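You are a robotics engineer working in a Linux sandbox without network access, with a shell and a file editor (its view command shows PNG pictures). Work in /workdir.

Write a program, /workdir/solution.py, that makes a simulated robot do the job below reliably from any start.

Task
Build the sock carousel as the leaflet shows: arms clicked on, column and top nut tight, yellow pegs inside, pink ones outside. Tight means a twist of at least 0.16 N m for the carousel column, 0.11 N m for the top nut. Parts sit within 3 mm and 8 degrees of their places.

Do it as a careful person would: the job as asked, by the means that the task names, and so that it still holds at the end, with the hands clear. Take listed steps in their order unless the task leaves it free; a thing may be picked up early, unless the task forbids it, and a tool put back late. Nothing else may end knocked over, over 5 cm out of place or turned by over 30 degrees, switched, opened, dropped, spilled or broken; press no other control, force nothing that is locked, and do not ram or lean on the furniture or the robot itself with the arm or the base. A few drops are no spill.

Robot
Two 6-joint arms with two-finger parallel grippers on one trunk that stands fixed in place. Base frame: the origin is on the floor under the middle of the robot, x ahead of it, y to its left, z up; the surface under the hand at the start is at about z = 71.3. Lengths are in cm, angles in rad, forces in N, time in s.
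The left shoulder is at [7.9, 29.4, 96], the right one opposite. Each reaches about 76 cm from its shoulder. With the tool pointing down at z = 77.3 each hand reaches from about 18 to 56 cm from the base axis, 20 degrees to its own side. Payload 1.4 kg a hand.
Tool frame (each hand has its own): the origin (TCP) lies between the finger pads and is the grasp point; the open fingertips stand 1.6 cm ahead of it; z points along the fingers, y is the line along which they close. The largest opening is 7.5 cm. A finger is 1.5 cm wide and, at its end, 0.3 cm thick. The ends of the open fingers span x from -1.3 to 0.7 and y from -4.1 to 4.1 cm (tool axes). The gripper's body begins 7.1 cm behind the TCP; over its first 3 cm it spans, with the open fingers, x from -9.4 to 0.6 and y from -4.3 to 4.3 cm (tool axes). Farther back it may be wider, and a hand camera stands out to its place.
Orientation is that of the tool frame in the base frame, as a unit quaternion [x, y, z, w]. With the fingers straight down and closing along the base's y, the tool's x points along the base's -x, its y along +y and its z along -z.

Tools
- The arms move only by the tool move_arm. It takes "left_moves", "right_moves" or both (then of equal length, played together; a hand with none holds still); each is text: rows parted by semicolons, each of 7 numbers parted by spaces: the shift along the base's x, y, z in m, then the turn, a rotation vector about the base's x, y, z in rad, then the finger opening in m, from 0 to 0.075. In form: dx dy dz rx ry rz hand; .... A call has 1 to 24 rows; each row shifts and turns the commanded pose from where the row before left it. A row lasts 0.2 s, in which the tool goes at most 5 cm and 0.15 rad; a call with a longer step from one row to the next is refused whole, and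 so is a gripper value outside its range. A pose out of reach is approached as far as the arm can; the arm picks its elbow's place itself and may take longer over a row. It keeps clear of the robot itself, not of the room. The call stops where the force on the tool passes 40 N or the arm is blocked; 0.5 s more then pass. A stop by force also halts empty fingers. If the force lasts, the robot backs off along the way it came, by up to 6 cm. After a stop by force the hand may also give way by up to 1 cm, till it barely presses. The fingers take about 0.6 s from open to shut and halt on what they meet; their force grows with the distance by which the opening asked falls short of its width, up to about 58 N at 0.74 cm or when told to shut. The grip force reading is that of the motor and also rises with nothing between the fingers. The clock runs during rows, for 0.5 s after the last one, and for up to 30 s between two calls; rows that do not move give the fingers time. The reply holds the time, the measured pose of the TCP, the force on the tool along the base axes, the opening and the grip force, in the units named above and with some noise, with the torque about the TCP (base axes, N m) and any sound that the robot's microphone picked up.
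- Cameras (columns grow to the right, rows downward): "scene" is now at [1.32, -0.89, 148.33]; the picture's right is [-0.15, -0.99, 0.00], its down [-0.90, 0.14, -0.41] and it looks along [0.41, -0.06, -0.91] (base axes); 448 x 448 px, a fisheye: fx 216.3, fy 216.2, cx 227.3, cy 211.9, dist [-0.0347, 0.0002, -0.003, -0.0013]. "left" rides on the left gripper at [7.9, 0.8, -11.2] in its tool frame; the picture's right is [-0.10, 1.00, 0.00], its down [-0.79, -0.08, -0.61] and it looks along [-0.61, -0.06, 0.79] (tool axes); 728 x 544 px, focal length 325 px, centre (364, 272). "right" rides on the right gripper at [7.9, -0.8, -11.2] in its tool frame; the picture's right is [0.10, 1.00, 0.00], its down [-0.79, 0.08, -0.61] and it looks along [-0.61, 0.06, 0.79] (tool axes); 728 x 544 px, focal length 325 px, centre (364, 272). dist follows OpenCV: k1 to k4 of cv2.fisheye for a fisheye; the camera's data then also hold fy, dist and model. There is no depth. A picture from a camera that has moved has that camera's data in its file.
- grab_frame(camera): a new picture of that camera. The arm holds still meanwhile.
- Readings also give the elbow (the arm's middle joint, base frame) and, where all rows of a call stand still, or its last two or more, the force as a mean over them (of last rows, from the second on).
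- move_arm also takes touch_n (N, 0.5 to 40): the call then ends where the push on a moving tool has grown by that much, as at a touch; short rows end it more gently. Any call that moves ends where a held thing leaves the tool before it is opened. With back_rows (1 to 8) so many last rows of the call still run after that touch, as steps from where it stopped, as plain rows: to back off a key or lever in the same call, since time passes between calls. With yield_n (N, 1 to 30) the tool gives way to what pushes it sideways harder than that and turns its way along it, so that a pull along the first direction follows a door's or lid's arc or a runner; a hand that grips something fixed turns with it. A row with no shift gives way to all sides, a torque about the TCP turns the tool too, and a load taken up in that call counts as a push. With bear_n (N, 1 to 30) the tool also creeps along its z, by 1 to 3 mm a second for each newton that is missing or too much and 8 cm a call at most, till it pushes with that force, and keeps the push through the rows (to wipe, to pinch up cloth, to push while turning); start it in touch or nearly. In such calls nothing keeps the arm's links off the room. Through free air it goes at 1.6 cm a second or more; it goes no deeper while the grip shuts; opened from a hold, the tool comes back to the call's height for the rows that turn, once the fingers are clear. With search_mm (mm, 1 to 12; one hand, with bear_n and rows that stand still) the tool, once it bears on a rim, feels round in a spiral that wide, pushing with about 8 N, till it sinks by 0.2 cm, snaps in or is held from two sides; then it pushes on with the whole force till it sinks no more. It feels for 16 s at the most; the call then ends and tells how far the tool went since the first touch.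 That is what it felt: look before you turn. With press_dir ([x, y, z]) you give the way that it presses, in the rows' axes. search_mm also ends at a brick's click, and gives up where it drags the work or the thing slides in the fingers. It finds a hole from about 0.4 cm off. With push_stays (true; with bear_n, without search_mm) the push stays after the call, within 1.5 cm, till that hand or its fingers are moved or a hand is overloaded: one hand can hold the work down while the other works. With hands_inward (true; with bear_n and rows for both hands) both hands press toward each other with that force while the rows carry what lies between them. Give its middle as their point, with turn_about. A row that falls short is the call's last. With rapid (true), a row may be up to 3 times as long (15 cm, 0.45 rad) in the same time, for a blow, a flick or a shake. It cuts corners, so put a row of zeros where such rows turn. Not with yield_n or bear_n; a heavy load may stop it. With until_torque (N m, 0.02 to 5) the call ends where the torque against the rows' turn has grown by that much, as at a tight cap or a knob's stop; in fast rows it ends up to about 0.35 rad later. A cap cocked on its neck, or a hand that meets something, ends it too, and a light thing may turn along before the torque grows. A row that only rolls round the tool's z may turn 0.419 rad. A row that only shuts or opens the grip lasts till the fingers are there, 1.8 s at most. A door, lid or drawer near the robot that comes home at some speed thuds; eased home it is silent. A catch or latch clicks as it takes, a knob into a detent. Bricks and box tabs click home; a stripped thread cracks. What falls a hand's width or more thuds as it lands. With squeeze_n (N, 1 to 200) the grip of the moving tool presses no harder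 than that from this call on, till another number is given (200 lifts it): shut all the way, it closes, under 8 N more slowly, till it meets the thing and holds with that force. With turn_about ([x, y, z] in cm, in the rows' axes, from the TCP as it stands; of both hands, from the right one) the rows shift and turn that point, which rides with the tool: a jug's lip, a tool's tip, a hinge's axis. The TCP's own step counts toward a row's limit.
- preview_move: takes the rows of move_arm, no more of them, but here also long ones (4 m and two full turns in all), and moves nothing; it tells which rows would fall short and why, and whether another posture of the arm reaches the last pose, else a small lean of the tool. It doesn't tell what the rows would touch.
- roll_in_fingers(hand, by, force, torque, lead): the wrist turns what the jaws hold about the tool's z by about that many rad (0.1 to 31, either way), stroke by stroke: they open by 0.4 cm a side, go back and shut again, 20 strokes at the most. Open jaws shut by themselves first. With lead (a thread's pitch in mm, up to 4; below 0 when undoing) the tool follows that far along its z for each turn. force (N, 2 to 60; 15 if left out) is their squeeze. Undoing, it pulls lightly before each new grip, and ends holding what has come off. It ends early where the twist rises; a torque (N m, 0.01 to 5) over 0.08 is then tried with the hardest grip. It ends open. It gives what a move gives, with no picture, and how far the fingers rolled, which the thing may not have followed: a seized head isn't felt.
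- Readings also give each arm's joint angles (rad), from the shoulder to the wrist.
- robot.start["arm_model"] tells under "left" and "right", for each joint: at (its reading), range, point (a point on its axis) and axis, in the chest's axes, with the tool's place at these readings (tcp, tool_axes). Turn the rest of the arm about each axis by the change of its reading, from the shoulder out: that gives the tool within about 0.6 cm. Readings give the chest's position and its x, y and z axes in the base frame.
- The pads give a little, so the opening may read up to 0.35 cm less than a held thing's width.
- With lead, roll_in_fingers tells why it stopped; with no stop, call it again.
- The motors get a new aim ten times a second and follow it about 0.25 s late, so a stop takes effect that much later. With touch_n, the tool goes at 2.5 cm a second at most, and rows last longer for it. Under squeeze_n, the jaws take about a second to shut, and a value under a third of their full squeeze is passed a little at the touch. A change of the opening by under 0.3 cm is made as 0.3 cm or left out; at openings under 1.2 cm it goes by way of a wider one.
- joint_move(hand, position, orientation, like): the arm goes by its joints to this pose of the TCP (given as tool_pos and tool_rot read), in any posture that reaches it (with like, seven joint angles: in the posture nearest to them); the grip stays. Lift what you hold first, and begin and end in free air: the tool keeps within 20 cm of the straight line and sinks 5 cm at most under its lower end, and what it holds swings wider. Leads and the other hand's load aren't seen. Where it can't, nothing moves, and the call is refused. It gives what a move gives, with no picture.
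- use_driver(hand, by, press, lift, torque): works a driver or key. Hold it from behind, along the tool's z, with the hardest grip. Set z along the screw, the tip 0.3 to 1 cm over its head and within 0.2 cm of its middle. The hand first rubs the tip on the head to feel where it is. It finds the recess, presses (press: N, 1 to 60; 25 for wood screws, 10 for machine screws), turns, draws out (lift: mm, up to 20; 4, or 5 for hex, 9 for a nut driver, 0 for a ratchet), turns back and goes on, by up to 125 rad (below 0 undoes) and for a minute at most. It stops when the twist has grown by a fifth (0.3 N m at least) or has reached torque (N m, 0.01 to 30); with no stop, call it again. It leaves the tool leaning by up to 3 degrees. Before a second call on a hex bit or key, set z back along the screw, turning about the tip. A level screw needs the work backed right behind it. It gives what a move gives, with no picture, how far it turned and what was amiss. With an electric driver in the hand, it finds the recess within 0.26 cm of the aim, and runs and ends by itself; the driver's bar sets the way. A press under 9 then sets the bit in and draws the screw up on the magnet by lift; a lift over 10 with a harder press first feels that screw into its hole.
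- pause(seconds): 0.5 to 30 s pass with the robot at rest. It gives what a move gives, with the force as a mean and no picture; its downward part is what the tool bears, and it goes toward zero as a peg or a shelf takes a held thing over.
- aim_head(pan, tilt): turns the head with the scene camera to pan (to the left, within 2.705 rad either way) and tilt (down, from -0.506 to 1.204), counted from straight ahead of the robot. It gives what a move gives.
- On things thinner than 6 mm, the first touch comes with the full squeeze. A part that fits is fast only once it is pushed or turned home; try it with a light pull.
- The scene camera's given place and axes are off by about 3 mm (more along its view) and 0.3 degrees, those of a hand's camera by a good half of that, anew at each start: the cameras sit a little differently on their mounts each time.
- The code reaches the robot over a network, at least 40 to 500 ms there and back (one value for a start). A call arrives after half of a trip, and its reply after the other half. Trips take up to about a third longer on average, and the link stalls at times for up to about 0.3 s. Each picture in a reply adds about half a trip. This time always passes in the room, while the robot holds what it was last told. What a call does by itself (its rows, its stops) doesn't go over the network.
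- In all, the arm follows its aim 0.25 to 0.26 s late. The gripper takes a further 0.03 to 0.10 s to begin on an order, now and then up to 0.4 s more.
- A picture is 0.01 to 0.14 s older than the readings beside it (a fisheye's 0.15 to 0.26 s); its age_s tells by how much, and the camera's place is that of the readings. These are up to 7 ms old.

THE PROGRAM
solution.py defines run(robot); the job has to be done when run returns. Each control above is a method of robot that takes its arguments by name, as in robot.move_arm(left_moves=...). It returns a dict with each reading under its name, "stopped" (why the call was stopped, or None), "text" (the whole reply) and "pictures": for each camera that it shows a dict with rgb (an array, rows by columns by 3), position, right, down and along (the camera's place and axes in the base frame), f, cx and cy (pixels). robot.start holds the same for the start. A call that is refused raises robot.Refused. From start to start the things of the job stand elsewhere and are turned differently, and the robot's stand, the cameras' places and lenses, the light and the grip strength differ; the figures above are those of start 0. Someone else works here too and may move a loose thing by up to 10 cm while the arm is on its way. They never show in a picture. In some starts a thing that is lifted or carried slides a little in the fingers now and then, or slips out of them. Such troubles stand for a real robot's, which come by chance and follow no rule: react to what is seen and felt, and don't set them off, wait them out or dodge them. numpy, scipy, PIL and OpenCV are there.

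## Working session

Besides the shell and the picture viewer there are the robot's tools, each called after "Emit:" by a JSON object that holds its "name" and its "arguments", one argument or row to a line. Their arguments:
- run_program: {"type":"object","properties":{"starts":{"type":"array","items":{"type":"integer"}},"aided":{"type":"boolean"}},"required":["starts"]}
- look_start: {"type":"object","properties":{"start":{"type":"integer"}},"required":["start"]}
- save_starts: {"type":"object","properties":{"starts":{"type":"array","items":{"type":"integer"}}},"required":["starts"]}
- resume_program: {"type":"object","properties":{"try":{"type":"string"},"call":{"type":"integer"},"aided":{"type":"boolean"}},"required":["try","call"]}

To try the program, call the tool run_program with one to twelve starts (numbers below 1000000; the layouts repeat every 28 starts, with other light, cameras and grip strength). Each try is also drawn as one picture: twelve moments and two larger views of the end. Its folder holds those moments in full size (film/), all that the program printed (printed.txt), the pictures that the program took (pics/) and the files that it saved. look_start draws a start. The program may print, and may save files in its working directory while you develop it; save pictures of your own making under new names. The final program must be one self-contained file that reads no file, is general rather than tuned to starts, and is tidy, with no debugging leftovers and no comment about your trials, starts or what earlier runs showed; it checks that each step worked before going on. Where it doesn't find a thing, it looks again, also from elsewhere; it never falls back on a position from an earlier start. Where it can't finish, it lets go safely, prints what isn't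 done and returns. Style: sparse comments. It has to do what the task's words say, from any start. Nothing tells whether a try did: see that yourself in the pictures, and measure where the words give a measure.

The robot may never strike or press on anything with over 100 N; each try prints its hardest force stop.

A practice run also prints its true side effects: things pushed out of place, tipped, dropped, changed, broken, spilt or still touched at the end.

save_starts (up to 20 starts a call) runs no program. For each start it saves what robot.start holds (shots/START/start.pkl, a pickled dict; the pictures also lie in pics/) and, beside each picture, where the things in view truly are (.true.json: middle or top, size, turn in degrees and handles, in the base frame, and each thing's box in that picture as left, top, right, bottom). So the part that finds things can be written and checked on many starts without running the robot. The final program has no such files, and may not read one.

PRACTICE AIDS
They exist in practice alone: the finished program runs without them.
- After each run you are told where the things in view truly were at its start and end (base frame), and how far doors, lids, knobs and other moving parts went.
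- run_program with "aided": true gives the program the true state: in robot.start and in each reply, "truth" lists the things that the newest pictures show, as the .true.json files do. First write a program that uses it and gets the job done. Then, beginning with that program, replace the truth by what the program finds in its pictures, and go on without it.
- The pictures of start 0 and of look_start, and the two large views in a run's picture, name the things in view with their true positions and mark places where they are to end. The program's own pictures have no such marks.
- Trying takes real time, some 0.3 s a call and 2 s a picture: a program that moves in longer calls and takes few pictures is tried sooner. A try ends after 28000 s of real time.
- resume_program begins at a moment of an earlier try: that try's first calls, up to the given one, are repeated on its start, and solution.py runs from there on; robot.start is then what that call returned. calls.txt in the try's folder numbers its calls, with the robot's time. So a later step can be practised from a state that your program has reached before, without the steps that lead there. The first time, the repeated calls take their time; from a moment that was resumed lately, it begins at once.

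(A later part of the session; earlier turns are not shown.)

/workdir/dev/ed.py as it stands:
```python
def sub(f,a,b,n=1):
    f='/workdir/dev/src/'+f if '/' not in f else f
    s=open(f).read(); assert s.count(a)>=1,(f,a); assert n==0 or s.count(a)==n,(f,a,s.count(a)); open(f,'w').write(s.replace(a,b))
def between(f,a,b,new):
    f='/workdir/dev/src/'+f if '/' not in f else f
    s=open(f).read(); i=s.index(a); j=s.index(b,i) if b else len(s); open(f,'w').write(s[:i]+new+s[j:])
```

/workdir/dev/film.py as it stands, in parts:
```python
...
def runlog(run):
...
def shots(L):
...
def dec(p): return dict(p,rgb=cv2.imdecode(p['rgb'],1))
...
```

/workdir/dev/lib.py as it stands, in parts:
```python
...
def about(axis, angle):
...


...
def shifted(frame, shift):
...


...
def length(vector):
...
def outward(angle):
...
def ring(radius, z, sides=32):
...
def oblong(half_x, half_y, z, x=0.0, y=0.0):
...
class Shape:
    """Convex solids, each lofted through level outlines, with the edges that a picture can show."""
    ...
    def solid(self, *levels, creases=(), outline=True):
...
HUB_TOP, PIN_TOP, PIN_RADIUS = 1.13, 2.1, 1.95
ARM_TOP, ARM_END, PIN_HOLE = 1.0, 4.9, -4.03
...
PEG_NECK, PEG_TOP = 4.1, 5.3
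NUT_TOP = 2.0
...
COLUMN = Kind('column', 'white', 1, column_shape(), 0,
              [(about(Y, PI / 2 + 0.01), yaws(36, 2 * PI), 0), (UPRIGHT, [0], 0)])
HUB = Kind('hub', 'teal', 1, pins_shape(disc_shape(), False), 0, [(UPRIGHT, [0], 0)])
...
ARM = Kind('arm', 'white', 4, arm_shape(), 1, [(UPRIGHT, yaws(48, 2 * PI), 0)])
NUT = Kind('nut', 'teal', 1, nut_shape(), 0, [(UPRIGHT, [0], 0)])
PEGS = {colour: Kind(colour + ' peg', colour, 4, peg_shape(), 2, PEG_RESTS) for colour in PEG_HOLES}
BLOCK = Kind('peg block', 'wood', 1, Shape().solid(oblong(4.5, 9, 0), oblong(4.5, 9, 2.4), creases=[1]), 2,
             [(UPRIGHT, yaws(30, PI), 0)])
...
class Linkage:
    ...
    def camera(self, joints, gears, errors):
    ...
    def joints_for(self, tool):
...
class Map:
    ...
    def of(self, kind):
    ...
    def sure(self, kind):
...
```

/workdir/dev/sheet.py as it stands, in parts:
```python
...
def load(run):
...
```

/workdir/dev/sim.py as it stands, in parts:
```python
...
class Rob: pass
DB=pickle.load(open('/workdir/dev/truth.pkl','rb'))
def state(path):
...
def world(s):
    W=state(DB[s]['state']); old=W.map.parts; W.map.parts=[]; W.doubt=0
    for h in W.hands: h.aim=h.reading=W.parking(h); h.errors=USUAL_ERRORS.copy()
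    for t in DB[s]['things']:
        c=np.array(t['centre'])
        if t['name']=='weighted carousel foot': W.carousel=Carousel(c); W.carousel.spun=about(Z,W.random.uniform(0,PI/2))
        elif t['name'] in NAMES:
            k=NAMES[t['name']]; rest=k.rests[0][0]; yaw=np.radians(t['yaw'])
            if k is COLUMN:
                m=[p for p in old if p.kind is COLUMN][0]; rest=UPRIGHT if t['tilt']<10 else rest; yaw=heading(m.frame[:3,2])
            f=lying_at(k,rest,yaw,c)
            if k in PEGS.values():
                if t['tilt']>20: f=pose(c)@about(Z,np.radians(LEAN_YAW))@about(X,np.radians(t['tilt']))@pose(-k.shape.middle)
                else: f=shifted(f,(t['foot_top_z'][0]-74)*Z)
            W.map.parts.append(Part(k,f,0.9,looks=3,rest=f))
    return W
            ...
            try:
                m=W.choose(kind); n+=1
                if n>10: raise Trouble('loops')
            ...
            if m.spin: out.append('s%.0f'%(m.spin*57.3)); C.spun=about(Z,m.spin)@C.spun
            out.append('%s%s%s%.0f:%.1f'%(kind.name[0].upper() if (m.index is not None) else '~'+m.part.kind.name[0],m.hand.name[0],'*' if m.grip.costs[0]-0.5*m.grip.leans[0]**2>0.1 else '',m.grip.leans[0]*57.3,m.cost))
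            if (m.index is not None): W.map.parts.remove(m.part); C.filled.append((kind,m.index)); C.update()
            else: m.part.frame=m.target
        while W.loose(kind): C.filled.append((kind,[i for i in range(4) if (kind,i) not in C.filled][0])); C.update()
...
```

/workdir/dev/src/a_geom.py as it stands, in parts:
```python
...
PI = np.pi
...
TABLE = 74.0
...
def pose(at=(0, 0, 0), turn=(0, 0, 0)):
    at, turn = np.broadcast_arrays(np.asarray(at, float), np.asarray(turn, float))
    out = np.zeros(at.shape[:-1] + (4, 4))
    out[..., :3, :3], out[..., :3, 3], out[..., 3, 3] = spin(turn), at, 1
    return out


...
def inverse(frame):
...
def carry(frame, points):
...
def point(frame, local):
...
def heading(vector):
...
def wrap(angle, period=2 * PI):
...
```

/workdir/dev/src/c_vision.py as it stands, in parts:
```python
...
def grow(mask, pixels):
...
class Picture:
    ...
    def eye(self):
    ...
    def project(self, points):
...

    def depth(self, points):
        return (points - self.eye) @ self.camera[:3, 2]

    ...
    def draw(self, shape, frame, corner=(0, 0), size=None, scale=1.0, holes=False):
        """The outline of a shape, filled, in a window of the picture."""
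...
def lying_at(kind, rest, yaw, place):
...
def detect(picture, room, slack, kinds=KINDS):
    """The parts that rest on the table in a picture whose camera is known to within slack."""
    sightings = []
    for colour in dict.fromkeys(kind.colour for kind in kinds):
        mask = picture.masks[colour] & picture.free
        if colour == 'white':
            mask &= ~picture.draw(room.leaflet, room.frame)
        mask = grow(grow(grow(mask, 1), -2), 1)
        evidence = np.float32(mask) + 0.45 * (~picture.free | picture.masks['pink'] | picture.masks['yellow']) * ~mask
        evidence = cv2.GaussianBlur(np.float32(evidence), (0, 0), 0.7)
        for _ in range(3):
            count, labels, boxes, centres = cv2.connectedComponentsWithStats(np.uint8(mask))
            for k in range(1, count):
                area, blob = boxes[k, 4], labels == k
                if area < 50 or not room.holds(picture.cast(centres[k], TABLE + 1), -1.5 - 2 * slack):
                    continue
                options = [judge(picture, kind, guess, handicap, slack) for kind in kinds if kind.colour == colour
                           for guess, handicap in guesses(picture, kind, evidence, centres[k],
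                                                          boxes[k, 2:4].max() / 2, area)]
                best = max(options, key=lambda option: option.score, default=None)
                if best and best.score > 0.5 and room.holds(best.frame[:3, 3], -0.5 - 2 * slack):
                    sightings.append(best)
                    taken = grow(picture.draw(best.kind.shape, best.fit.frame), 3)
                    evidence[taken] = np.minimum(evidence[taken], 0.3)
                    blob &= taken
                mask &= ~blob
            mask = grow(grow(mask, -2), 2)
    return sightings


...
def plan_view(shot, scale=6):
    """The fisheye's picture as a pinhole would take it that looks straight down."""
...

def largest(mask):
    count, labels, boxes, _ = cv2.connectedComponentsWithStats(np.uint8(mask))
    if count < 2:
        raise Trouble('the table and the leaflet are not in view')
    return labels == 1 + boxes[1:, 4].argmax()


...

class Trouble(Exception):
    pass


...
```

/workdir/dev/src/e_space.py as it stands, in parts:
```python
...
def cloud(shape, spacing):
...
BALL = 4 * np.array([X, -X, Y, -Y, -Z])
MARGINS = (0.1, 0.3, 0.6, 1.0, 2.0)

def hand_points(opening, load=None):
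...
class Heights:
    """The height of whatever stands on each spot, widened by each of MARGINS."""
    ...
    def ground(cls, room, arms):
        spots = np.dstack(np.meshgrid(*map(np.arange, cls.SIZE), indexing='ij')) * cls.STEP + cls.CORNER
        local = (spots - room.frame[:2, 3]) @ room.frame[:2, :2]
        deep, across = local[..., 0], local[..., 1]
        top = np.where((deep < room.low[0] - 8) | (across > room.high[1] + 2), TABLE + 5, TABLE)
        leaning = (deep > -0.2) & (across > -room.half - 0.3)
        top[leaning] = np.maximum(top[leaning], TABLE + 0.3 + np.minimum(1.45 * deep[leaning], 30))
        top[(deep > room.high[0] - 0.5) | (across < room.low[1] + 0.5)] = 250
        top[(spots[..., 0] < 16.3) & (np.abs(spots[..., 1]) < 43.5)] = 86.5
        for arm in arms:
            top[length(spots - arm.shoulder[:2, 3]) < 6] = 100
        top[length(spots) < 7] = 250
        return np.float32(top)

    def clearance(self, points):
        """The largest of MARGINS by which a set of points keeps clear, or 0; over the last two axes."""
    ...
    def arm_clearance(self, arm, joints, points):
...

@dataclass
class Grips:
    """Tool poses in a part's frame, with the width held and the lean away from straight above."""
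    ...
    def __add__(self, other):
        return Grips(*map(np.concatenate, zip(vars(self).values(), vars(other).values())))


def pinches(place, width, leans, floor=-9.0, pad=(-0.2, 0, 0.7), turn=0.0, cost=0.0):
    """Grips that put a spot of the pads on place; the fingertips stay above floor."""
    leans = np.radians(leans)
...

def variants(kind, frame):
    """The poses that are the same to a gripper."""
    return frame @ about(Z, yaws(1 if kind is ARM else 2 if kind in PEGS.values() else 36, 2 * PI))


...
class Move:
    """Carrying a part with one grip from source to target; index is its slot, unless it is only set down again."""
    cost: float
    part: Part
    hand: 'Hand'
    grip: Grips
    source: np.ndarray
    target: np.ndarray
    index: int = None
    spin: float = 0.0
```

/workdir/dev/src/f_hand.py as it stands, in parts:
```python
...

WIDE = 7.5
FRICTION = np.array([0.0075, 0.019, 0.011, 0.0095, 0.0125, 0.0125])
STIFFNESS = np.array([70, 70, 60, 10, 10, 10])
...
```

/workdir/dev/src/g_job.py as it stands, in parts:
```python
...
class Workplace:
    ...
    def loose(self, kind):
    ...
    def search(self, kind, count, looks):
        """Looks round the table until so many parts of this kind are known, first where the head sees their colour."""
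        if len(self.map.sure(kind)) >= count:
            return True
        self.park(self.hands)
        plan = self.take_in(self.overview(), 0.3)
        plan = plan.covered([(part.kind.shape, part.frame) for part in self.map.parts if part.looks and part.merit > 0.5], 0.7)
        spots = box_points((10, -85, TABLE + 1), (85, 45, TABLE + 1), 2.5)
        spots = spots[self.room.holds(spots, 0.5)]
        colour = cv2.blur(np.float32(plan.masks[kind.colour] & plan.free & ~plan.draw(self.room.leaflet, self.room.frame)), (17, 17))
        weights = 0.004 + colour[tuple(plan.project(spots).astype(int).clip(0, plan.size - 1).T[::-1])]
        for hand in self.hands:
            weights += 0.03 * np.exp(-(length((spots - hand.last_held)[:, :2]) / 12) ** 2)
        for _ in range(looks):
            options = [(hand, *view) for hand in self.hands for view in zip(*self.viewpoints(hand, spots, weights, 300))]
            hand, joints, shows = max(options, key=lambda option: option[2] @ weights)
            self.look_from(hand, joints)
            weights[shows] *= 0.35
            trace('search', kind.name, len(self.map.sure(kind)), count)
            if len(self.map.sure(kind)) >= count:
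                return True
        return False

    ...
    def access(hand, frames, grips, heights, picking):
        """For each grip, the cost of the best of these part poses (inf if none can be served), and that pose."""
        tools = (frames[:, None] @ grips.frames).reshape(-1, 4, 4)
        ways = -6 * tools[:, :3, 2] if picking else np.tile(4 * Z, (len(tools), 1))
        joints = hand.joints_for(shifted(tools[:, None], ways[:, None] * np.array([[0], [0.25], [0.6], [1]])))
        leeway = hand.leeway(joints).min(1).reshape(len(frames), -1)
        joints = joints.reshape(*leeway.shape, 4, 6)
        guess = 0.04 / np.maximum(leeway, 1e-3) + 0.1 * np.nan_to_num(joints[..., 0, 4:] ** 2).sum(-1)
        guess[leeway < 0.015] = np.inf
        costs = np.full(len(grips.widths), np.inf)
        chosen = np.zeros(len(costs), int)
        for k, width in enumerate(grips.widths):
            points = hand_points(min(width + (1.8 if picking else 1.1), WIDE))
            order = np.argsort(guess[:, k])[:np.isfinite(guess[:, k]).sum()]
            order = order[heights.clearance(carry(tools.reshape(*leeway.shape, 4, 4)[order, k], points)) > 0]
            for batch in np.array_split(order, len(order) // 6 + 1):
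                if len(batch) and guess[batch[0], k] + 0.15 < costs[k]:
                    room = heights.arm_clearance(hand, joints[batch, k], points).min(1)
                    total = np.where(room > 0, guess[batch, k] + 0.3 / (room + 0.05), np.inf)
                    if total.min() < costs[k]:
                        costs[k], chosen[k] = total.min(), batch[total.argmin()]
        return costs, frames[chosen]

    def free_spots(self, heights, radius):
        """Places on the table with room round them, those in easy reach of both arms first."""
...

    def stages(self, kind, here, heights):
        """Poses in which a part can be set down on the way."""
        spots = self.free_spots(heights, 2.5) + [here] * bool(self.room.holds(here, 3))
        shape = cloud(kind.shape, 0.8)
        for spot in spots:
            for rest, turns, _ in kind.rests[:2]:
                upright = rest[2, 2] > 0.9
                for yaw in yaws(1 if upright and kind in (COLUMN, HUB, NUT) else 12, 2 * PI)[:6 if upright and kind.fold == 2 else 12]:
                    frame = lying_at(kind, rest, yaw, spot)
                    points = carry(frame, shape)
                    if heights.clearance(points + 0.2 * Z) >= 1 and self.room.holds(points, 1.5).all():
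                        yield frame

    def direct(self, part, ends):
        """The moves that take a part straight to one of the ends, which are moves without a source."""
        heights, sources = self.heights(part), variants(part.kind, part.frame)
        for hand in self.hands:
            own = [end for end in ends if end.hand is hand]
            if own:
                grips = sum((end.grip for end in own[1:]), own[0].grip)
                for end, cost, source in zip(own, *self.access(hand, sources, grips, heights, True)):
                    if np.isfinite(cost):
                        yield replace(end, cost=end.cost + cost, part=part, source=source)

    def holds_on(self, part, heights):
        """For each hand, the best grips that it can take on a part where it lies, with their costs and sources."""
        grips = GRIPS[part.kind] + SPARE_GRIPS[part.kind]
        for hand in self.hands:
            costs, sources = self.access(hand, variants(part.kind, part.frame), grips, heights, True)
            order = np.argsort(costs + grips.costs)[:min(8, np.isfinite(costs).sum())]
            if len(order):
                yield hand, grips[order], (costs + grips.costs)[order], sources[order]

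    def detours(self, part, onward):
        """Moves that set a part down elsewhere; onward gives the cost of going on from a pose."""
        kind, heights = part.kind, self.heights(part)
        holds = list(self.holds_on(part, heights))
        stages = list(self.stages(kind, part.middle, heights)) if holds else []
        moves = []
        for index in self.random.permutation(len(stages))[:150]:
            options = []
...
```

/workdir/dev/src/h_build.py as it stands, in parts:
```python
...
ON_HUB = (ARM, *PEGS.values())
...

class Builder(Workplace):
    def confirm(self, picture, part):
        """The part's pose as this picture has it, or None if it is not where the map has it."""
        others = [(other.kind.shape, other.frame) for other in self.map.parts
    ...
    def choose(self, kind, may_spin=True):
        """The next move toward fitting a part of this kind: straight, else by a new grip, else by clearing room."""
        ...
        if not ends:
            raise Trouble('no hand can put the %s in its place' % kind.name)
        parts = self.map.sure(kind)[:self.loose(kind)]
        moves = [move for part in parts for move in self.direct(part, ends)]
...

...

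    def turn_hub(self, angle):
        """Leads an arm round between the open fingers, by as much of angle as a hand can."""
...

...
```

View /workdir/dev/a.png

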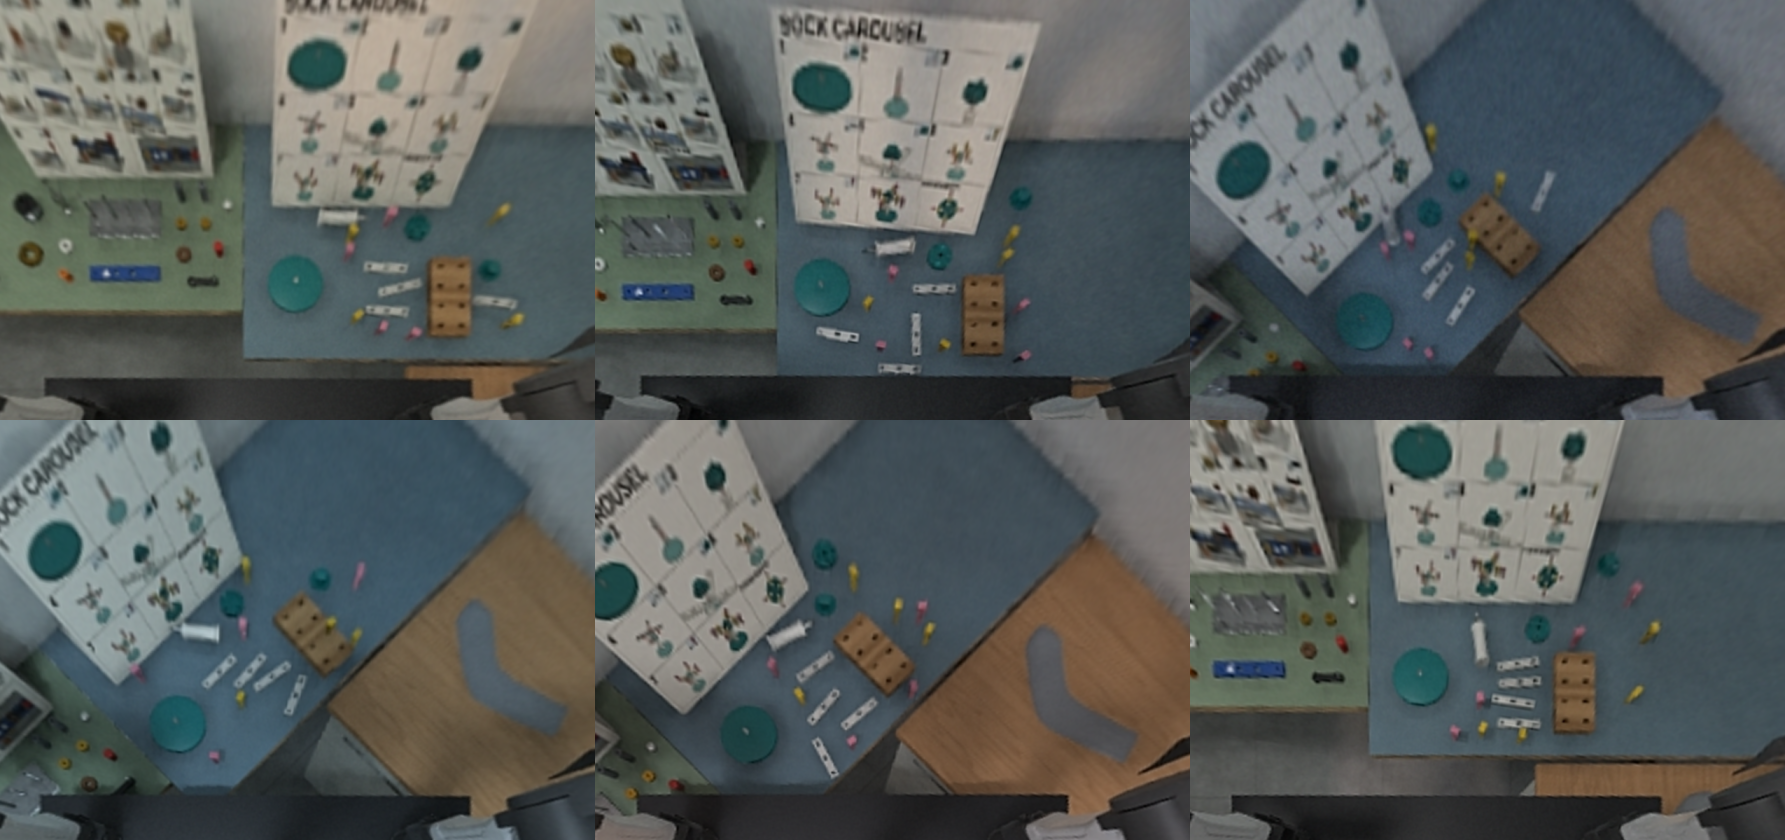

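```bash
cd /workdir; python3 - <<'E'
import sys; sys.path.insert(0,'dev')
from ed import *
between('c_vision.py',"def largest(mask):","class Trouble(Exception)",'''LEAFLET_HALF, LEAFLET_DEPTH, LEAFLET_TOP = 21.0, 19.3, 26.5
LEAFLET = Shape().solid(oblong(10, LEAFLET_HALF + 0.4, 0, 9.8), oblong(0.5, LEAFLET_HALF + 0.4, LEAFLET_TOP, LEAFLET_DEPTH))


class Room:
    """The table, with x toward the wall behind it, and the leaflet that leans on that wall, from its front edge."""

    def __init__(self, plan):
        blue = cv2.blur(np.float32(plan.masks['table'] | plan.masks['teal']), (9, 9)) > 0.5
        count, labels, boxes, _ = cv2.connectedComponentsWithStats(np.uint8(grow(grow(blue, -5), 5)))
        if count < 2:
            raise Trouble('the table is not in view')
        rows, columns = np.nonzero(labels[::2, ::2] == 1 + boxes[1:, 4].argmax())
        rays = np.c_[(2 * np.c_[columns, rows] - plan.centre) / plan.focal, np.ones(len(rows))]
        points = plan.eye + rays @ plan.camera[:3, :3].T * (plan.eye[2] - TABLE)
        middle, sides, turn = cv2.minAreaRect(np.float32(points[:, :2]))
        self.table = pose([*middle, TABLE], wrap(np.radians(turn) + PI / 2 * (sides[0] > sides[1]), PI) * Z)
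        self.low, self.high = np.percentile(carry(inverse(self.table), points)[:, :2], [0.1, 99.9], 0)
        self.leaflet = self.find_leaflet(plan)

    def find_leaflet(self, plan):
        def border(inset):
            rise = np.array([1, 0, LEAFLET_TOP / LEAFLET_DEPTH])
            corners = [inset * X + (LEAFLET_HALF - inset) * side * Y for side in (1, -1)]
            return np.vstack([np.linspace(*corners, 60)] + [np.linspace(at, at + 6 * rise, 15) for at in corners])
        paper = cv2.GaussianBlur(np.float32(plan.masks['white']) - plan.masks['table'], (0, 0), 2)
        best = self.table @ pose([self.high[0] - LEAFLET_DEPTH, 0, 0])
        for pace, across in ((1, 50), (0.2, 6)):
            steps = np.array(list(product(range(-4, 5), range(-across, across + 1), range(-4, 5)))) * pace
            frames = best @ pose(steps * (X + Y), np.outer(steps[:, 2], 0.03 * Z))
            inner, outer = (paper[plan.index(carry(frames, border(inset)))].mean(1) for inset in (0.7, -0.7))
            best = frames[np.argmax(inner - outer)]
        return best

    def holds(self, points, margin):
        """Whether these places lie on the open table, at least margin from its rim and from the leaflet."""
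        top, sheet = ((points - frame[:3, 3]) @ frame[:3, :2] for frame in (self.table, self.leaflet))
        within = ((top > self.low + margin) & (top < self.high - margin)).all(-1)
        return within & ((sheet[..., 0] < -margin) | (np.abs(sheet[..., 1]) > LEAFLET_HALF + margin))


''')
sub('c_vision.py',"picture.draw(room.leaflet, room.frame)","picture.draw(LEAFLET, room.leaflet)")
sub('c_vision.py',"""    def depth(self, points):""","""    def index(self, points):
        pixels = np.round(self.project(points)).astype(int).clip(0, self.size - 1)
        return pixels[..., 1], pixels[..., 0]

    def depth(self, points):""")
sub('g_job.py',"plan.draw(self.room.leaflet, self.room.frame)","plan.draw(LEAFLET, self.room.leaflet)")
sub('g_job.py',"colour[tuple(plan.project(spots).astype(int).clip(0, plan.size - 1).T[::-1])]","colour[plan.index(spots)]")
between('e_space.py',"        local = (spots - room.frame","        top[(spots[..., 0] < 16.3)",'''        table, sheet = ((spots - frame[:2, 3]) @ frame[:2, :2] for frame in (room.table, room.leaflet))
        top = np.where((table[..., 0] < room.low[0] - 8) | (table[..., 1] > room.high[1] + 2), TABLE + 5, TABLE)
        leaning = (sheet[..., 0] > -0.4) & (sheet[..., 1] > -LEAFLET_HALF - 0.5)
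        slope = TABLE + np.minimum(0.9 + LEAFLET_TOP / LEAFLET_DEPTH * sheet[..., 0], 30)
        top[leaning] = np.maximum(top, slope)[leaning]
        top[(table[..., 0] > room.high[0] - 0.5) | (table[..., 1] < room.low[1] + 0.5)] = 250
''')
sub('a_geom.py',"""    at, turn = np.broadcast_arrays(np.asarray(at, float), np.asarray(turn, float))
    out = np.zeros(at.shape[:-1] + (4, 4))
""","""    out = np.zeros(np.broadcast_shapes(np.shape(at), np.shape(turn))[:-1] + (4, 4))
""")
E
python3 dev/build.py; cat > /tmp/t.py <<'E'
import sys; sys.path.insert(0,'/workdir/dev')
from ov import *
import time
np.set_printoptions(precision=1,suppress=True,linewidth=200)
DB=pickle.load(open('dev/truth.pkl','rb'))
for s in DB:
    d,L=runlog(DB[s]['state'].split('/')[-2].replace('_start','.')); p=[p for n,c,p,e in shots(L) if c=='scene'][0]; t0=time.time(); R=Room(plan_view(dec(p))); DB[s]['scene']=p
    t=[t for t in DB[s]['things'] if t['name']=='carousel leaflet']
    print(s,'%.1fs hd %.1f'%(time.time()-t0,heading(R.leaflet[:3,0])*57.3),[(point(inverse(R.leaflet),x['centre']),x['yaw']+90) for x in t],end=' | ' if s%2==0 else '\n')
pickle.dump(DB,open('dev/truth.pkl','wb'))
E
python3 /tmp/t.py
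```

```text
0 0.4s hd 45.2 [(array([ 9.1,  0.3, 13.3]), 45.0)] | 1 0.3s hd 1.7 [(array([ 9.7, -0.3, 13.3]), 2.0)]
2 0.3s hd 44.7 [(array([10. ,  0.7, 13.3]), 45.0)] | 3 0.3s hd -0.7 [(array([10. , -0. , 13.3]), 0.0)]
4 0.3s hd 45.0 [(array([ 9.3,  0.1, 13.3]), 45.0)] | 5 0.3s hd -0.7 []
6 0.3s hd 44.9 [(array([ 9.9, -0.5, 13.3]), 45.0)] | 7 0.3s hd 44.0 [(array([ 9.8,  0.1, 13.3]), 45.0)]
8 0.3s hd -0.5 [(array([10.5,  0. , 13.3]), 0.0)] | 9 0.3s hd 0.0 [(array([10.2, -0.4, 13.3]), 1.0)]
10 0.5s hd -3.9 [(array([ 9.9,  0.9, 13.3]), -4.0)] | 11 0.4s hd 45.0 [(array([ 9.4,  0.4, 13.3]), 45.0)]
12 0.3s hd 44.3 [(array([ 9. , -0.3, 13.3]), 45.0)] | 13 0.3s hd 46.6 [(array([10.8, -0.3, 13.3]), 47.0)]
14 0.3s hd -0.3 [(array([ 9.7, -0.1, 13.3]), 0.0)] | 15 0.3s hd 47.1 [(array([ 9.6,  0.1, 13.3]), 47.0)]
16 0.3s hd 45.2 [(array([ 9.8,  0.1, 13.3]), 45.0)] | 17 0.3s hd -0.3 [(array([10.1, -0.4, 13.3]), 0.0)]
18 0.3s hd 44.0 [(array([10.9,  0.4, 13.3]), 44.0)] | 19 0.3s hd 46.3 [(array([ 9.7,  0.4, 13.3]), 46.0)]
20 0.3s hd 44.8 [(array([ 9.6,  0.1, 13.3]), 45.0)] | 21 0.3s hd 45.3 []
22 0.3s hd 44.2 [(array([ 8.9, -0.1, 13.3]), 45.0)] | 23 0.3s hd 45.0 [(array([ 9.8,  0.6, 13.3]), 45.0)]
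24 0.3s hd 46.9 [(array([ 9.6, -0. , 13.3]), 47.0)] | 25 0.3s hd 46.2 [(array([ 9.3, -0.2, 13.3]), 46.0)]
26 0.3s hd 44.8 [(array([10.1, -0.1, 13.3]), 45.0)] | 27 0.3s hd 45.9 [(array([ 9.9, -0.3, 13.3]), 46.0)]
```

```bash
cd /workdir; python3 - <<'E'
import sys; sys.path.insert(0,'dev')
from ed import *
between('e_space.py',"def variants(kind, frame):","@dataclass\nclass Move",'''def touches(leans, rolls):
    """Grips that put the lowest spot of the shut fingertips on the origin."""
    leans, rolls = np.radians(list(product(leans, rolls))).T
    frames = about(Y, PI - leans) @ about(Z, rolls)
    tips = carry(frames, oblong(0.57, 0.3, 1.6, -0.13))
    share = np.exp(-20 * tips[..., 2:])
    frames[:, :3, 3] = -(share * tips).sum(1) / share.sum(1)
    return Grips(frames, 0 * leans, leans, 0.5 * leans ** 2)


def variants(kind, frame):
    """The poses that are the same to a gripper."""
    return frame @ about(Z, yaws(1 if kind is ARM else 2 if kind in PEGS.values() else 36, 2 * PI))


FLAT_LEANS = [-30, -15, 0, 10, 20, 30, 40, 46, 52, 57]
STEEP_LEANS = [-90, -75, -60, -50, -40, -30, -15, 0, 10, 20, 30, 40, 50, 60, 68, 75, 90]
TIPS = (-0.1, 0, 1.2)
PEG_GRIPS = (pinches((0, 0, 4.8), 1.38, STEEP_LEANS[5:], PEG_NECK + 0.25)
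             + pinches((0, 0, 4.8), 1.98, STEEP_LEANS[5:], PEG_NECK + 0.25, turn=PI / 2, cost=0.4))
GRIPS = {COLUMN: (pinches((0, 0, 7.0), 2.64, [0], pad=(0, 0, 0.8))
                  + pinches((0, 0, 5.5), 2.64, [lean for lean in STEEP_LEANS if abs(lean) > 25], pad=(-0.4, 0, 0.6))),
         HUB: pinches((0, 0, 0.5), 5.8, FLAT_LEANS, 0.2),
         NUT: pinches((0, 0, 1.0), 2.85, FLAT_LEANS, 0.5),
         ARM: (pinches((PIN_HOLE + 0.2, 0, 0.5), 1.8, FLAT_LEANS, 0.2)
               + pinches((PIN_HOLE + 0.8, 0, 0.5), 1.8, FLAT_LEANS, 0.2, turn=PI, cost=0.9)),
         **dict.fromkeys(PEGS.values(), PEG_GRIPS)}
# further grips that only serve to move a part about on the table
CROSS_LEANS = [side * lean for side in (-1, 1) for lean in (50, 70, 90, 110, 130)]
SPARE_GRIPS = {COLUMN: [pinches((0, 0, 4.5), 2.64, [-130, -115, -102, 102, 115, 130], pad=(-0.4, 0, 0.6))]
               + [pinches((0, 0, z), 2.64, CROSS_LEANS, pad=TIPS, cost=0.7) for z in (2.2, 4.5, 6.8)],
               HUB: [],
               NUT: [],
               ARM: [pinches((x, 0, 0.5), 1.8, FLAT_LEANS[1::2], 0.2, turn=turn) for x in (-1.5, 1, 3.8) for turn in (0, PI)],
               **dict.fromkeys(PEGS.values(), [pinches((0, 0, 4.7), 1.38, STEEP_LEANS[:5]),
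                                               pinches((0, 0, 4.7), 1.98, STEEP_LEANS[:5], turn=PI / 2)])}
# where the shut fingertips bear on a flat part to drag it
HANDLES = {HUB: ring(1.0, HUB_TOP, 8), NUT: ring(0.7, NUT_TOP, 8), ARM: np.outer([-2.8, -1.5, 1.8, 2.6], X) + ARM_TOP * Z}
TOUCHES = touches([0], [0]) + touches([15, 30, 40, 46, 52, 57], [0, -90, 90])
STRADDLES = pinches((2, 0, 0.2), 2.4, [-15, 0, 15, 30, 45]) + pinches((2, 0, 0.2), 2.4, [-15, 0, 15, 30, 45], turn=PI)


''')
sub('e_space.py',"""        return Grips(*map(np.concatenate, zip(vars(self).values(), vars(other).values())))
""","""        return Grips(*map(np.concatenate, zip(vars(self).values(), vars(other).values())))

    def openings(self, play):
        return np.minimum(self.widths + play * (self.widths > 0), WIDE)
""")
sub('e_space.py',"MARGINS = (0.1,","WIDE = 7.5\nMARGINS = (0.1,")
sub('f_hand.py',"WIDE = 7.5\n","")
sub('g_job.py',"""        for k, width in enumerate(grips.widths):
            points = hand_points(min(width + (1.8 if picking else 1.1), WIDE))
""","""        for k, opening in enumerate(grips.openings(1.8 if picking else 1.1)):
            points = hand_points(opening)
""")
between('g_job.py',"    def stages(self",None,'''    def stages(self, kind, here, heights):
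        """Poses in which a part can be set down on the way."""
        spots = self.free_spots(heights, 2.5) + [here] * bool(self.room.holds(here, 3))
        shape = cloud(kind.shape, 0.8)
        for spot in spots:
            for rest, turns, _ in kind.rests[:2]:
                upright = rest[2, 2] > 0.9
                for yaw in yaws(1 if upright and kind in (COLUMN, HUB, NUT) else 12, 2 * PI)[:6 if upright and kind.fold == 2 else 12]:
                    frame = lying_at(kind, rest, yaw, spot)
                    points = carry(frame, shape)
                    if heights.clearance(points + 0.2 * Z) >= 1 and self.room.holds(points, 1.5).all():
                        yield frame

    def pick_costs(self, hand, part, grips, heights):
        """Like access; a standing peg may also be gripped askew, since the pads turn it true."""
        sources = variants(part.kind, part.frame)
        costs, chosen = self.access(hand, sources, grips, heights, True)
        if part.kind in PEGS.values() and part.upright and (costs + grips.costs).min() > 2.5:
            askew, turned = self.access(hand, np.vstack([sources @ about(Z, turn) for turn in (-0.35, 0.35)]), grips, heights, True)
            better = askew + 1.5 < costs
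            costs[better], chosen[better] = askew[better] + 1.5, turned[better]
        return costs, chosen

    def direct(self, part, ends, heights):
        """The moves that take a part straight to one of the ends, which are moves without a source."""
        for hand in self.hands:
            own = [end for end in ends if end.hand is hand]
            if own:
                grips = sum((end.grip for end in own[1:]), own[0].grip)
                for end, cost, source in zip(own, *self.pick_costs(hand, part, grips, heights)):
                    if np.isfinite(cost):
                        yield replace(end, cost=end.cost + cost, part=part, source=source)

    def holds_on(self, part, heights):
        """For each hand, the best grips that it can take on a part where it lies, with their costs and sources."""
        grips = sum(SPARE_GRIPS[part.kind], GRIPS[part.kind])
        for hand in self.hands:
            costs, sources = self.pick_costs(hand, part, grips, heights)
            order = np.argsort(costs + grips.costs)[:min(8, np.isfinite(costs).sum())]
            if len(order):
                yield hand, grips[order], (costs + grips.costs)[order], sources[order]

    def detours(self, part, onward):
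        """Moves that set a part down elsewhere; onward gives the cost of going on from a pose."""
        kind, heights = part.kind, self.heights(part)
        holds = list(self.holds_on(part, heights))
        stages = list(self.stages(kind, part.middle, heights)) if holds else []
        moves = []
        for index in self.random.permutation(len(stages))[:150]:
            options = []
            for hand, grips, costs, sources in holds:
                down, targets = self.access(hand, variants(kind, stages[index]), grips, heights, False)
                k = np.argmin(costs + down)
                options.append(Move(DETOUR + costs[k] + down[k], part, hand, grips[[k]], sources[k], targets[k]))
            move = min(options, key=lambda option: option.cost)
            if np.isfinite(move.cost):
                moves.append(replace(move, cost=move.cost + onward(move.target)))
            if sum(move.cost < FAR for move in moves) >= 10:
                break
        return moves

    def remoteness(self, place):
        return abs(min(length((place - hand.shoulder[:3, 3])[:2]) for hand in self.hands) - 42)

    def drags(self, part, heights):
        """Moves that slide a flat part over the table under the shut fingertips."""
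        if part.kind not in HANDLES or not part.upright:
            return
        spots = (pose(carry(part.frame, HANDLES[part.kind]))[:, None] @ about(Z, yaws(24, 2 * PI))).reshape(-1, 4, 4)
        body, points = carry(part.frame, cloud(part.kind.shape, 0.8)) + 0.2 * Z, hand_points(0)
        ways = outward(yaws(18, 2 * PI))[:, None] * np.arange(1, 13)[:, None]
        swept = body + ways[:, :, None]
        free = (heights.clearance(swept) >= np.minimum(0.1 * np.arange(1, 13), 0.6)) & self.room.holds(swept, 0).all(-1)
        for hand in self.hands:
            costs, sources = self.access(hand, spots, TOUCHES, heights, False)
            for k in np.argsort(costs + TOUCHES.costs)[:min(4, np.isfinite(costs).sum())]:
                joints = hand.joints_for(shifted(sources[k] @ TOUCHES.frames[k], ways))
                room = np.minimum.accumulate(heights.arm_clearance(hand, joints, points) * free, 1)
                for way, step in np.argwhere(room > 0):
                    if step % 3 == 2:
                        cost = DETOUR + 1 + costs[k] + TOUCHES.costs[k] + 0.3 / (room[way, step] + 0.05)
                        yield Move(cost, part, hand, TOUCHES[[k]], sources[k], shifted(sources[k], ways[way, step]))

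    def shifts(self, part, onward):
        """The most promising drags, with the cost of going on."""
        best = {}
        for move in sorted(self.drags(part, self.heights(part)), key=lambda option: -option.cost):
            best[tuple(np.round(move.way, 1))] = move
        moves = sorted(best.values(), key=lambda move: move.cost + 0.3 * self.remoteness(part.middle + move.way))
        return [replace(move, cost=move.cost + onward(shifted(part.frame, move.way))) for move in moves[:24]]

    def outlook(self, part):
        """A function that tells how hard the part is to grip in a pose, once all is gone but the finished carousel."""
        heights = Heights(self.ground, [(ENVELOPE, self.carousel.frame)] + [(BLOCK.shape, block.frame) for block in self.map.of(BLOCK)])
        return lambda frame: min((costs[0] for _, _, costs, _ in self.holds_on(replace(part, frame=frame), heights)), default=FAR)

    def clearings(self, part):
        """Moves that take a neighbour out of the way of a part that no hand can get at."""
        def is_free(*gone):
            heights = self.heights(part, *gone)
            return any(self.holds_on(part, heights)) or any(
                self.remoteness(part.middle + move.way) < self.remoteness(part.middle) - 4 for move in self.drags(part, heights))
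        blockers = [other for other in self.map.parts if other is not part and other.kind in GRIPS
                    and length(other.middle - part.middle) < 24]
        if not is_free(*blockers):
            return []
        for other in sorted(blockers, key=lambda other: -length(other.middle - part.middle)):
            if is_free(*(rest for rest in blockers if rest is not other)):
                blockers.remove(other)
        moves = []
        for other in blockers:
            outlook = self.outlook(other)
            moves += self.detours(other, lambda frame: outlook(frame) + max(0, 22 - length(frame[:3, 3] - part.middle)))
        return moves


DETOUR, SPIN, FAR = 2.0, 1.2, 30.0
ENVELOPE = Shape().solid(ring(11.3, 0), ring(11.3, 15))
''')
sub('e_space.py',"""    spin: float = 0.0
""","""    spin: float = 0.0

    @property
    def way(self):
        return (self.target - self.source)[:3, 3]
""")
between('h_build.py',"        parts = self.map.sure(kind)[:self.loose(kind)]","    def turn_hub",'''        parts = {part: self.heights(part) for part in self.map.sure(kind)[:self.loose(kind)]}
        moves = [move for part, heights in parts.items() for move in self.direct(part, ends, heights)]
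        if cheapest(moves) > DETOUR + 2.5 + self.doubt:
            for part, heights in parts.items():
                def onward(frame):
                    moved = replace(part, frame=frame)
                    return min(cheapest(self.direct(moved, ends, heights)), FAR + self.remoteness(moved.middle))
                moves += self.detours(part, onward)
                if cheapest(moves) > 9:
                    moves += self.shifts(part, onward)
        for part in parts:
            if cheapest(moves) >= FAR:
                moves += self.clearings(part)
        if not moves:
            raise Trouble('no hand can take hold of the %s' % kind.name)
        return min(moves, key=lambda move: move.cost)

    def rescue(self):
        """A move for a part that the finished carousel would shut in, if there is one."""
        for part in self.map.parts:
            if part.kind in (NUT, *ON_HUB) and length(part.middle - self.carousel.frame[:3, 3]) < 24:
                outlook = self.outlook(part)
                moves = self.detours(part, outlook) if outlook(part.frame) > 4 else []
                if cheapest(moves) < FAR:
                    return min(moves, key=lambda move: move.cost)
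        return None

''')
sub('h_build.py',"class Builder(Workplace):","""def cheapest(moves):
    return min((move.cost for move in moves), default=np.inf)


class Builder(Workplace):""")
sub('/workdir/dev/sim.py',"old=W.map.parts; W.map.parts=[]; W.doubt=0","old=W.map.parts; W.map.parts=[]; W.doubt=0\n    p=DB[s]['scene']; W.room=W.map.room=Room(plan_view(dict(p,rgb=cv2.imdecode(p['rgb'],1))))\n    for t in DB[s]['things']:\n        if t['name']=='carousel leaflet': W.room.leaflet=pose([*t['centre'][:2],74],heading(W.room.leaflet[:3,0])*Z)@pose(-9.65*X)\n    W.ground=Heights.ground(W.room,W.hands)")
sub('/workdir/dev/sim.py',"m=W.choose(kind); n+=1","m=(not C.count(ARM) and W.rescue()) or W.choose(kind); n+=1")
sub('/workdir/dev/sim.py',"else '~'+m.part","else '~>'[int(m.grip.widths[0]==0)]+m.part")
sub('/workdir/dev/sim.py',"else: m.part.frame=m.target","else: m.part.frame=m.target if m.grip.widths[0] else shifted(m.part.frame,m.way)")
sub('/workdir/dev/sim.py',"if n>10","if n>8+kind.count")
E
cat > dev/simall <<'E'
#!/bin/bash
cd /workdir; A=${1:-"list(range(28))"}
(timeout 570 python3 dev/sim.py "$A[::2]" a > /tmp/s1.txt 2>&1 &  timeout 570 python3 dev/sim.py "$A[1::2]" b > /tmp/s2.txt 2>&1; wait); cat /tmp/s1.txt /tmp/s2.txt | cut -c1-${2:-330}
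E
chmod +x dev/simall; export OMP_NUM_THREADS=1; dev/simall
```

```text
0 23s ~cl90:5.8 Cl60:1.7 ~nl40:3.2 >hl57:62.1 >hl46:4.9 Hl40:1.0 Al-15:2.7 Al10:3.0 Al30:3.6 ~al10:5.3 Al*20:2.1 Nl10:0.7 Yr30:1.3 s60 Yr30:2.8 Yl50:1.9 s90 Yr50:3.1 Pl20:1.2 Pr30:1.3 Pl10:1.9 s30 Pr*40:4.2 
2 16s ~al10:3.1 Cl68:3.8 Hr40:1.0 Al*20:2.2 Al10:2.5 Al0:2.5 Al*20:3.1 Nr52:1.2 Yl20:1.2 Yl20:1.4 Yr20:1.9 s60 Yr*30:4.3 Pr20:1.4 Pr40:1.6 Pl40:1.9 s-30 Pr40:2.9 
4 16s ~cl-90:5.1 Cl-50:1.1 Hl20:0.7 Al0:2.3 Ar*20:2.7 Al0:2.7 >ar46:8.6 s-60 Ar40:4.3 Nl30:0.9 Yl20:1.2 Yl10:1.3 Yr50:1.7 Yr*20:3.1 Pl10:1.2 Pr30:1.5 Pr30:1.6 Pr40:1.7 
6 15s ~al10:3.0 Cl-40:1.0 Hl20:0.9 Al10:2.4 Ar30:2.7 Ar*20:3.2 Al*0:3.7 >nl46:6.8 Nl40:2.2 Yl10:1.2 Yr50:1.6 Yr40:2.2 s60 Yr50:3.1 Pl20:1.2 Pr20:1.4 Pl20:1.5 s30 Pr*40:4.4 
8 17s ~cr*-70:5.6 Cr-50:1.4 Hr20:0.8 Ar*20:2.4 Ar10:2.6 Ar*20:2.6 Ar30:3.1 Nr20:0.6 Yr20:1.3 Yr10:1.4 Yr40:1.5 Yr20:2.6 Pr20:1.4 Pr-15:1.5 Pr-15:1.6 Pr30:1.7 
10 17s ~ar10:2.8 ~yr0:2.8 Cl-50:1.2 Hr20:0.6 Ar*20:2.1 Al*10:2.2 s-90 Ar*20:3.8 >ar30:6.6 Al0:2.8 Nr30:0.7 Yr20:1.2 Yr30:1.3 Yl30:1.4 Yr40:1.7 Pr10:1.2 Pr-15:1.6 Pl-15:2.1 s30 Pr40:2.9 
12 16s ~pr10:2.6 Cl30:0.8 Hl30:0.8 Al10:2.3 Al20:2.6 Al10:2.9 s60 Ar*30:3.7 Nr40:1.0 Yr20:1.4 Yl30:1.6 Yr50:1.9 Pr20:1.2 Pl10:1.4 Pl10:1.5 Pl-15:1.6 
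     BAD [('yellow peg', 'no hand can take hol', [(array([71.9,  3.7]), 70)])]
14 15s ~cr102:5.3 Cr60:1.1 Hr30:0.7 Ar*20:2.7 Al20:3.1 Ar-15:3.3 s150 Ar*30:4.1 Nr52:1.1 Yr20:1.2 Yl20:1.4 Yr40:1.4 Yl20:1.7 Pr40:1.4 Pl40:1.7 Pr*30:2.8 Pr50:3.2 
16 17s ~pr30:2.8 ~cr-102:6.3 Cr-50:1.6 Hr40:1.1 Al*10:2.2 Al0:2.5 Al*20:2.6 Al40:5.2 >nr46:5.2 Nr52:1.0 Yl10:1.2 Yl10:1.3 Yl10:1.5 Yr40:2.7 Pl10:1.1 Pr30:1.2 Pl10:1.3 Pl*50:3.2 
18 15s ~cr*110:7.0 Cl-50:1.2 Hr40:1.0 Al10:2.4 Al0:2.6 Al0:3.3 s-90 Al-15:5.9 Nr52:1.6 Yl20:1.2 Yr30:1.4 Yl0:1.8 s90 Yr50:3.1 Pr30:1.3 Pl0:1.3 Pl20:1.4 s60 Pr30:2.8 
20 13s Cr68:1.7 Hl20:0.7 Al*20:2.3 Al10:3.0 Al0:2.5 >ar46:10.9 s-60 Al52:5.4 Nr40:0.8 Yl20:1.4 Yl10:1.4 Yl50:2.5 Yl*40:3.2 Pl10:1.2 Pl0:1.3 Pl-15:1.7 Pl*40:3.1 
22 18s ~al30:3.2 ~al10:3.0 ~pr20:2.8 Cl75:3.9 Hl40:1.0 Al10:2.3 Al0:2.6 Ar*30:2.7 s-90 Al0:4.3 Nr46:1.7 Yl0:1.3 Yr20:1.4 Yr50:1.8 s90 Yr60:3.6 Pr20:1.2 Pl30:1.3 Pl-15:2.3 s-90 Pr50:3.0 
24 14s Cl-60:1.9 Hl20:0.8 Al10:2.4 Al0:2.7 Ar*30:2.5 s-60 Al-15:4.2 >nl40:5.0 Nl30:0.9 Yl20:1.2 Yl-15:1.5 Yl50:2.5 s-60 Yl50:4.6 Pl10:1.2 Pr30:1.3 s90 Pr30:2.9 Pl50:3.0 
26 27s ~al-15:3.1 ~yr30:3.0 Cl-60:2.1 Hl20:0.8 Al*20:2.2 Al*20:2.5 Al0:3.0 >ar40:48.3 ~yr20:2.7 >ar30:6.5 Ar*10:2.8 >nr52:4.9 Nr40:0.9 Yr20:1.2 Yl10:1.3 Yr30:1.4 Yr*40:2.9 Pr20:1.2 Pl20:1.2 Pl-15:1.9 Pr40:2.7 
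1 19s ~cl-90:5.6 Cl-40:1.1 Hr20:0.6 Ar*10:2.3 Al40:2.6 Ar*30:2.8 ~ar10:6.1 Al0:3.0 Nr30:0.7 Yr10:1.3 Yr50:1.6 Yr30:1.7 Yr-30:1.8 Pr20:1.2 Pr-15:1.7 Pr30:1.8 Pr*40:3.0 
3 21s ~yr10:2.7 ~yr10:2.8 ~pr0:2.9 Cr75:2.4 Hr10:0.7 Ar10:2.4 Ar*10:2.5 Ar*20:2.7 Ar0:3.0 Nr20:0.8 Yr10:1.2 Yr20:1.2 Yr10:1.3 Yr0:1.3 Pr10:1.2 Pr20:1.4 Pr0:1.4 Pr10:1.4 
5 18s ~ar10:3.1 ~pr0:2.8 Cr75:3.7 Hr40:1.0 Ar*20:2.3 Ar*20:2.4 Ar10:2.5 Ar-15:3.4 Nr20:0.6 Yr10:1.3 Yr10:1.4 Yr10:1.5 Yr10:1.3 Pr20:1.2 Pr10:1.5 Pr-15:1.6 s60 Pr-30:3.7 
7 20s ~ar10:3.2 ~pl*-30:4.4 Cl-75:3.6 Hl30:0.9 Ar*20:2.5 Ar20:2.4 Al0:2.7 Al*20:2.2 >nr57:5.3 Nr40:1.0 Yr20:1.3 Yr40:1.4 Yr40:1.8 Yr*40:3.8 Pl10:1.2 Pl30:1.3 Pr10:1.3 s60 Pr*30:4.3 
9 17s ~yr10:2.7 ~pl10:3.2 Cr-50:1.1 Hr20:0.6 Ar*20:2.3 Al10:2.6 Ar*20:2.8 s150 Ar*30:4.0 Nr20:0.6 Yr20:1.2 Yl30:1.5 Yr30:1.6 Yr-15:2.2 Pr10:1.2 Pl10:1.5 Pr-15:2.0 s-120 Pl0:3.2 
11 16s ~cl102:6.1 Cr-50:1.8 >hr52:8.3 Hr52:3.2 Al10:2.3 Al0:2.4 Al-15:2.7 s60 Ar*20:4.6 Nl30:0.8 Yl10:1.2 Yr20:1.4 Yr30:1.9 Yr*40:3.0 Pr20:1.2 Pl0:1.4 Pl40:1.5 Pr50:2.9 
13 14s Cl-60:1.5 Hl20:1.0 Al10:2.4 Al0:2.6 Ar40:2.8 s60 Al-15:5.8 Nr46:0.9 Yr30:1.3 Yl10:1.4 Yr50:1.7 Yl-15:1.7 Pl10:1.2 Pl10:1.3 Pr40:1.4 s-90 Pl*60:6.8 
15 14s Hl30:0.9 Al*10:2.0 Al10:2.4 Al*20:2.6 Al0:2.7 Nl46:1.1 Yl30:1.4 Yr30:1.5 Yl0:1.5 Yl10:2.1 Pr20:1.2 Pl0:1.4 s-90 Pr30:2.8 Pl50:2.8 
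     BAD [('column', 'no hand can take hol', [(array([71. , -7.6]), 68)])]
17 18s ~yr*0:3.3 Cr75:2.8 Hr20:0.7 Ar*10:2.3 Al20:2.5 Ar0:3.1 >ar30:6.1 Al*20:2.4 Nr10:0.8 Yr10:1.2 Yr30:1.3 Yr0:1.5 Yr30:1.7 Pr10:1.2 Pr10:1.3 Pr10:1.4 Pr-30:1.9 
19 17s ~al10:2.9 ~al10:3.0 Cl60:1.7 Hl30:0.9 Al*10:2.2 Al10:2.3 Al10:2.5 Al-15:2.5 ~yr50:3.3 >nr52:6.6 Nr52:1.5 Yr30:1.3 Yr50:2.3 s60 Yr30:2.7 Yl50:3.2 Pr30:1.3 Pl20:1.4 s90 Pr20:3.2 Pl*0:3.2 
21 17s ~ar10:4.1 Cl-50:3.0 Hr40:0.9 Al*20:2.2 Al10:2.3 Al10:2.9 ~ar10:5.2 Al10:2.6 Nr46:1.1 Yl10:1.4 Yl20:1.6 Yr20:1.9 s60 Yr*50:4.5 Pr20:1.2 Pl10:2.1 s90 Pr20:2.7 Pr*50:4.6 
23 16s ~pl*-15:3.4 Cl-40:0.9 Hl30:0.9 Al*20:2.2 Ar*20:2.3 Al10:3.0 Al0:2.7 Nr30:0.8 Yr40:1.5 Yr20:1.6 Yr*50:3.1 ~yl*60:5.0 Yl20:1.3 Pr20:1.3 Pl20:1.6 Pl-15:1.6 Pr50:2.9 
25 16s ~yl10:2.8 ~cl-75:5.6 Cr-60:1.9 Hl10:0.7 Al10:2.4 Ar*20:2.7 s30 Al*30:4.0 s-90 Ar40:6.2 >nl52:7.7 Nl52:3.3 Yl10:1.3 Yl20:1.4 Yl10:1.5 Yr50:1.7 Pr30:1.4 Pl40:1.7 Pr*30:2.8 s90 Pr*40:4.5 
27 15s ~yl10:2.8 Cl30:0.5 Hr40:0.9 Al*10:2.3 Al0:2.3 Al30:2.8 Al*20:3.3 Nl20:0.6 Yl10:1.2 Yr20:1.3 Yr50:1.5 s-30 Yl60:5.0 Pr20:1.2 Pl10:1.3 s-60 Pr20:2.7 s-90 Pr50:3.0 
```

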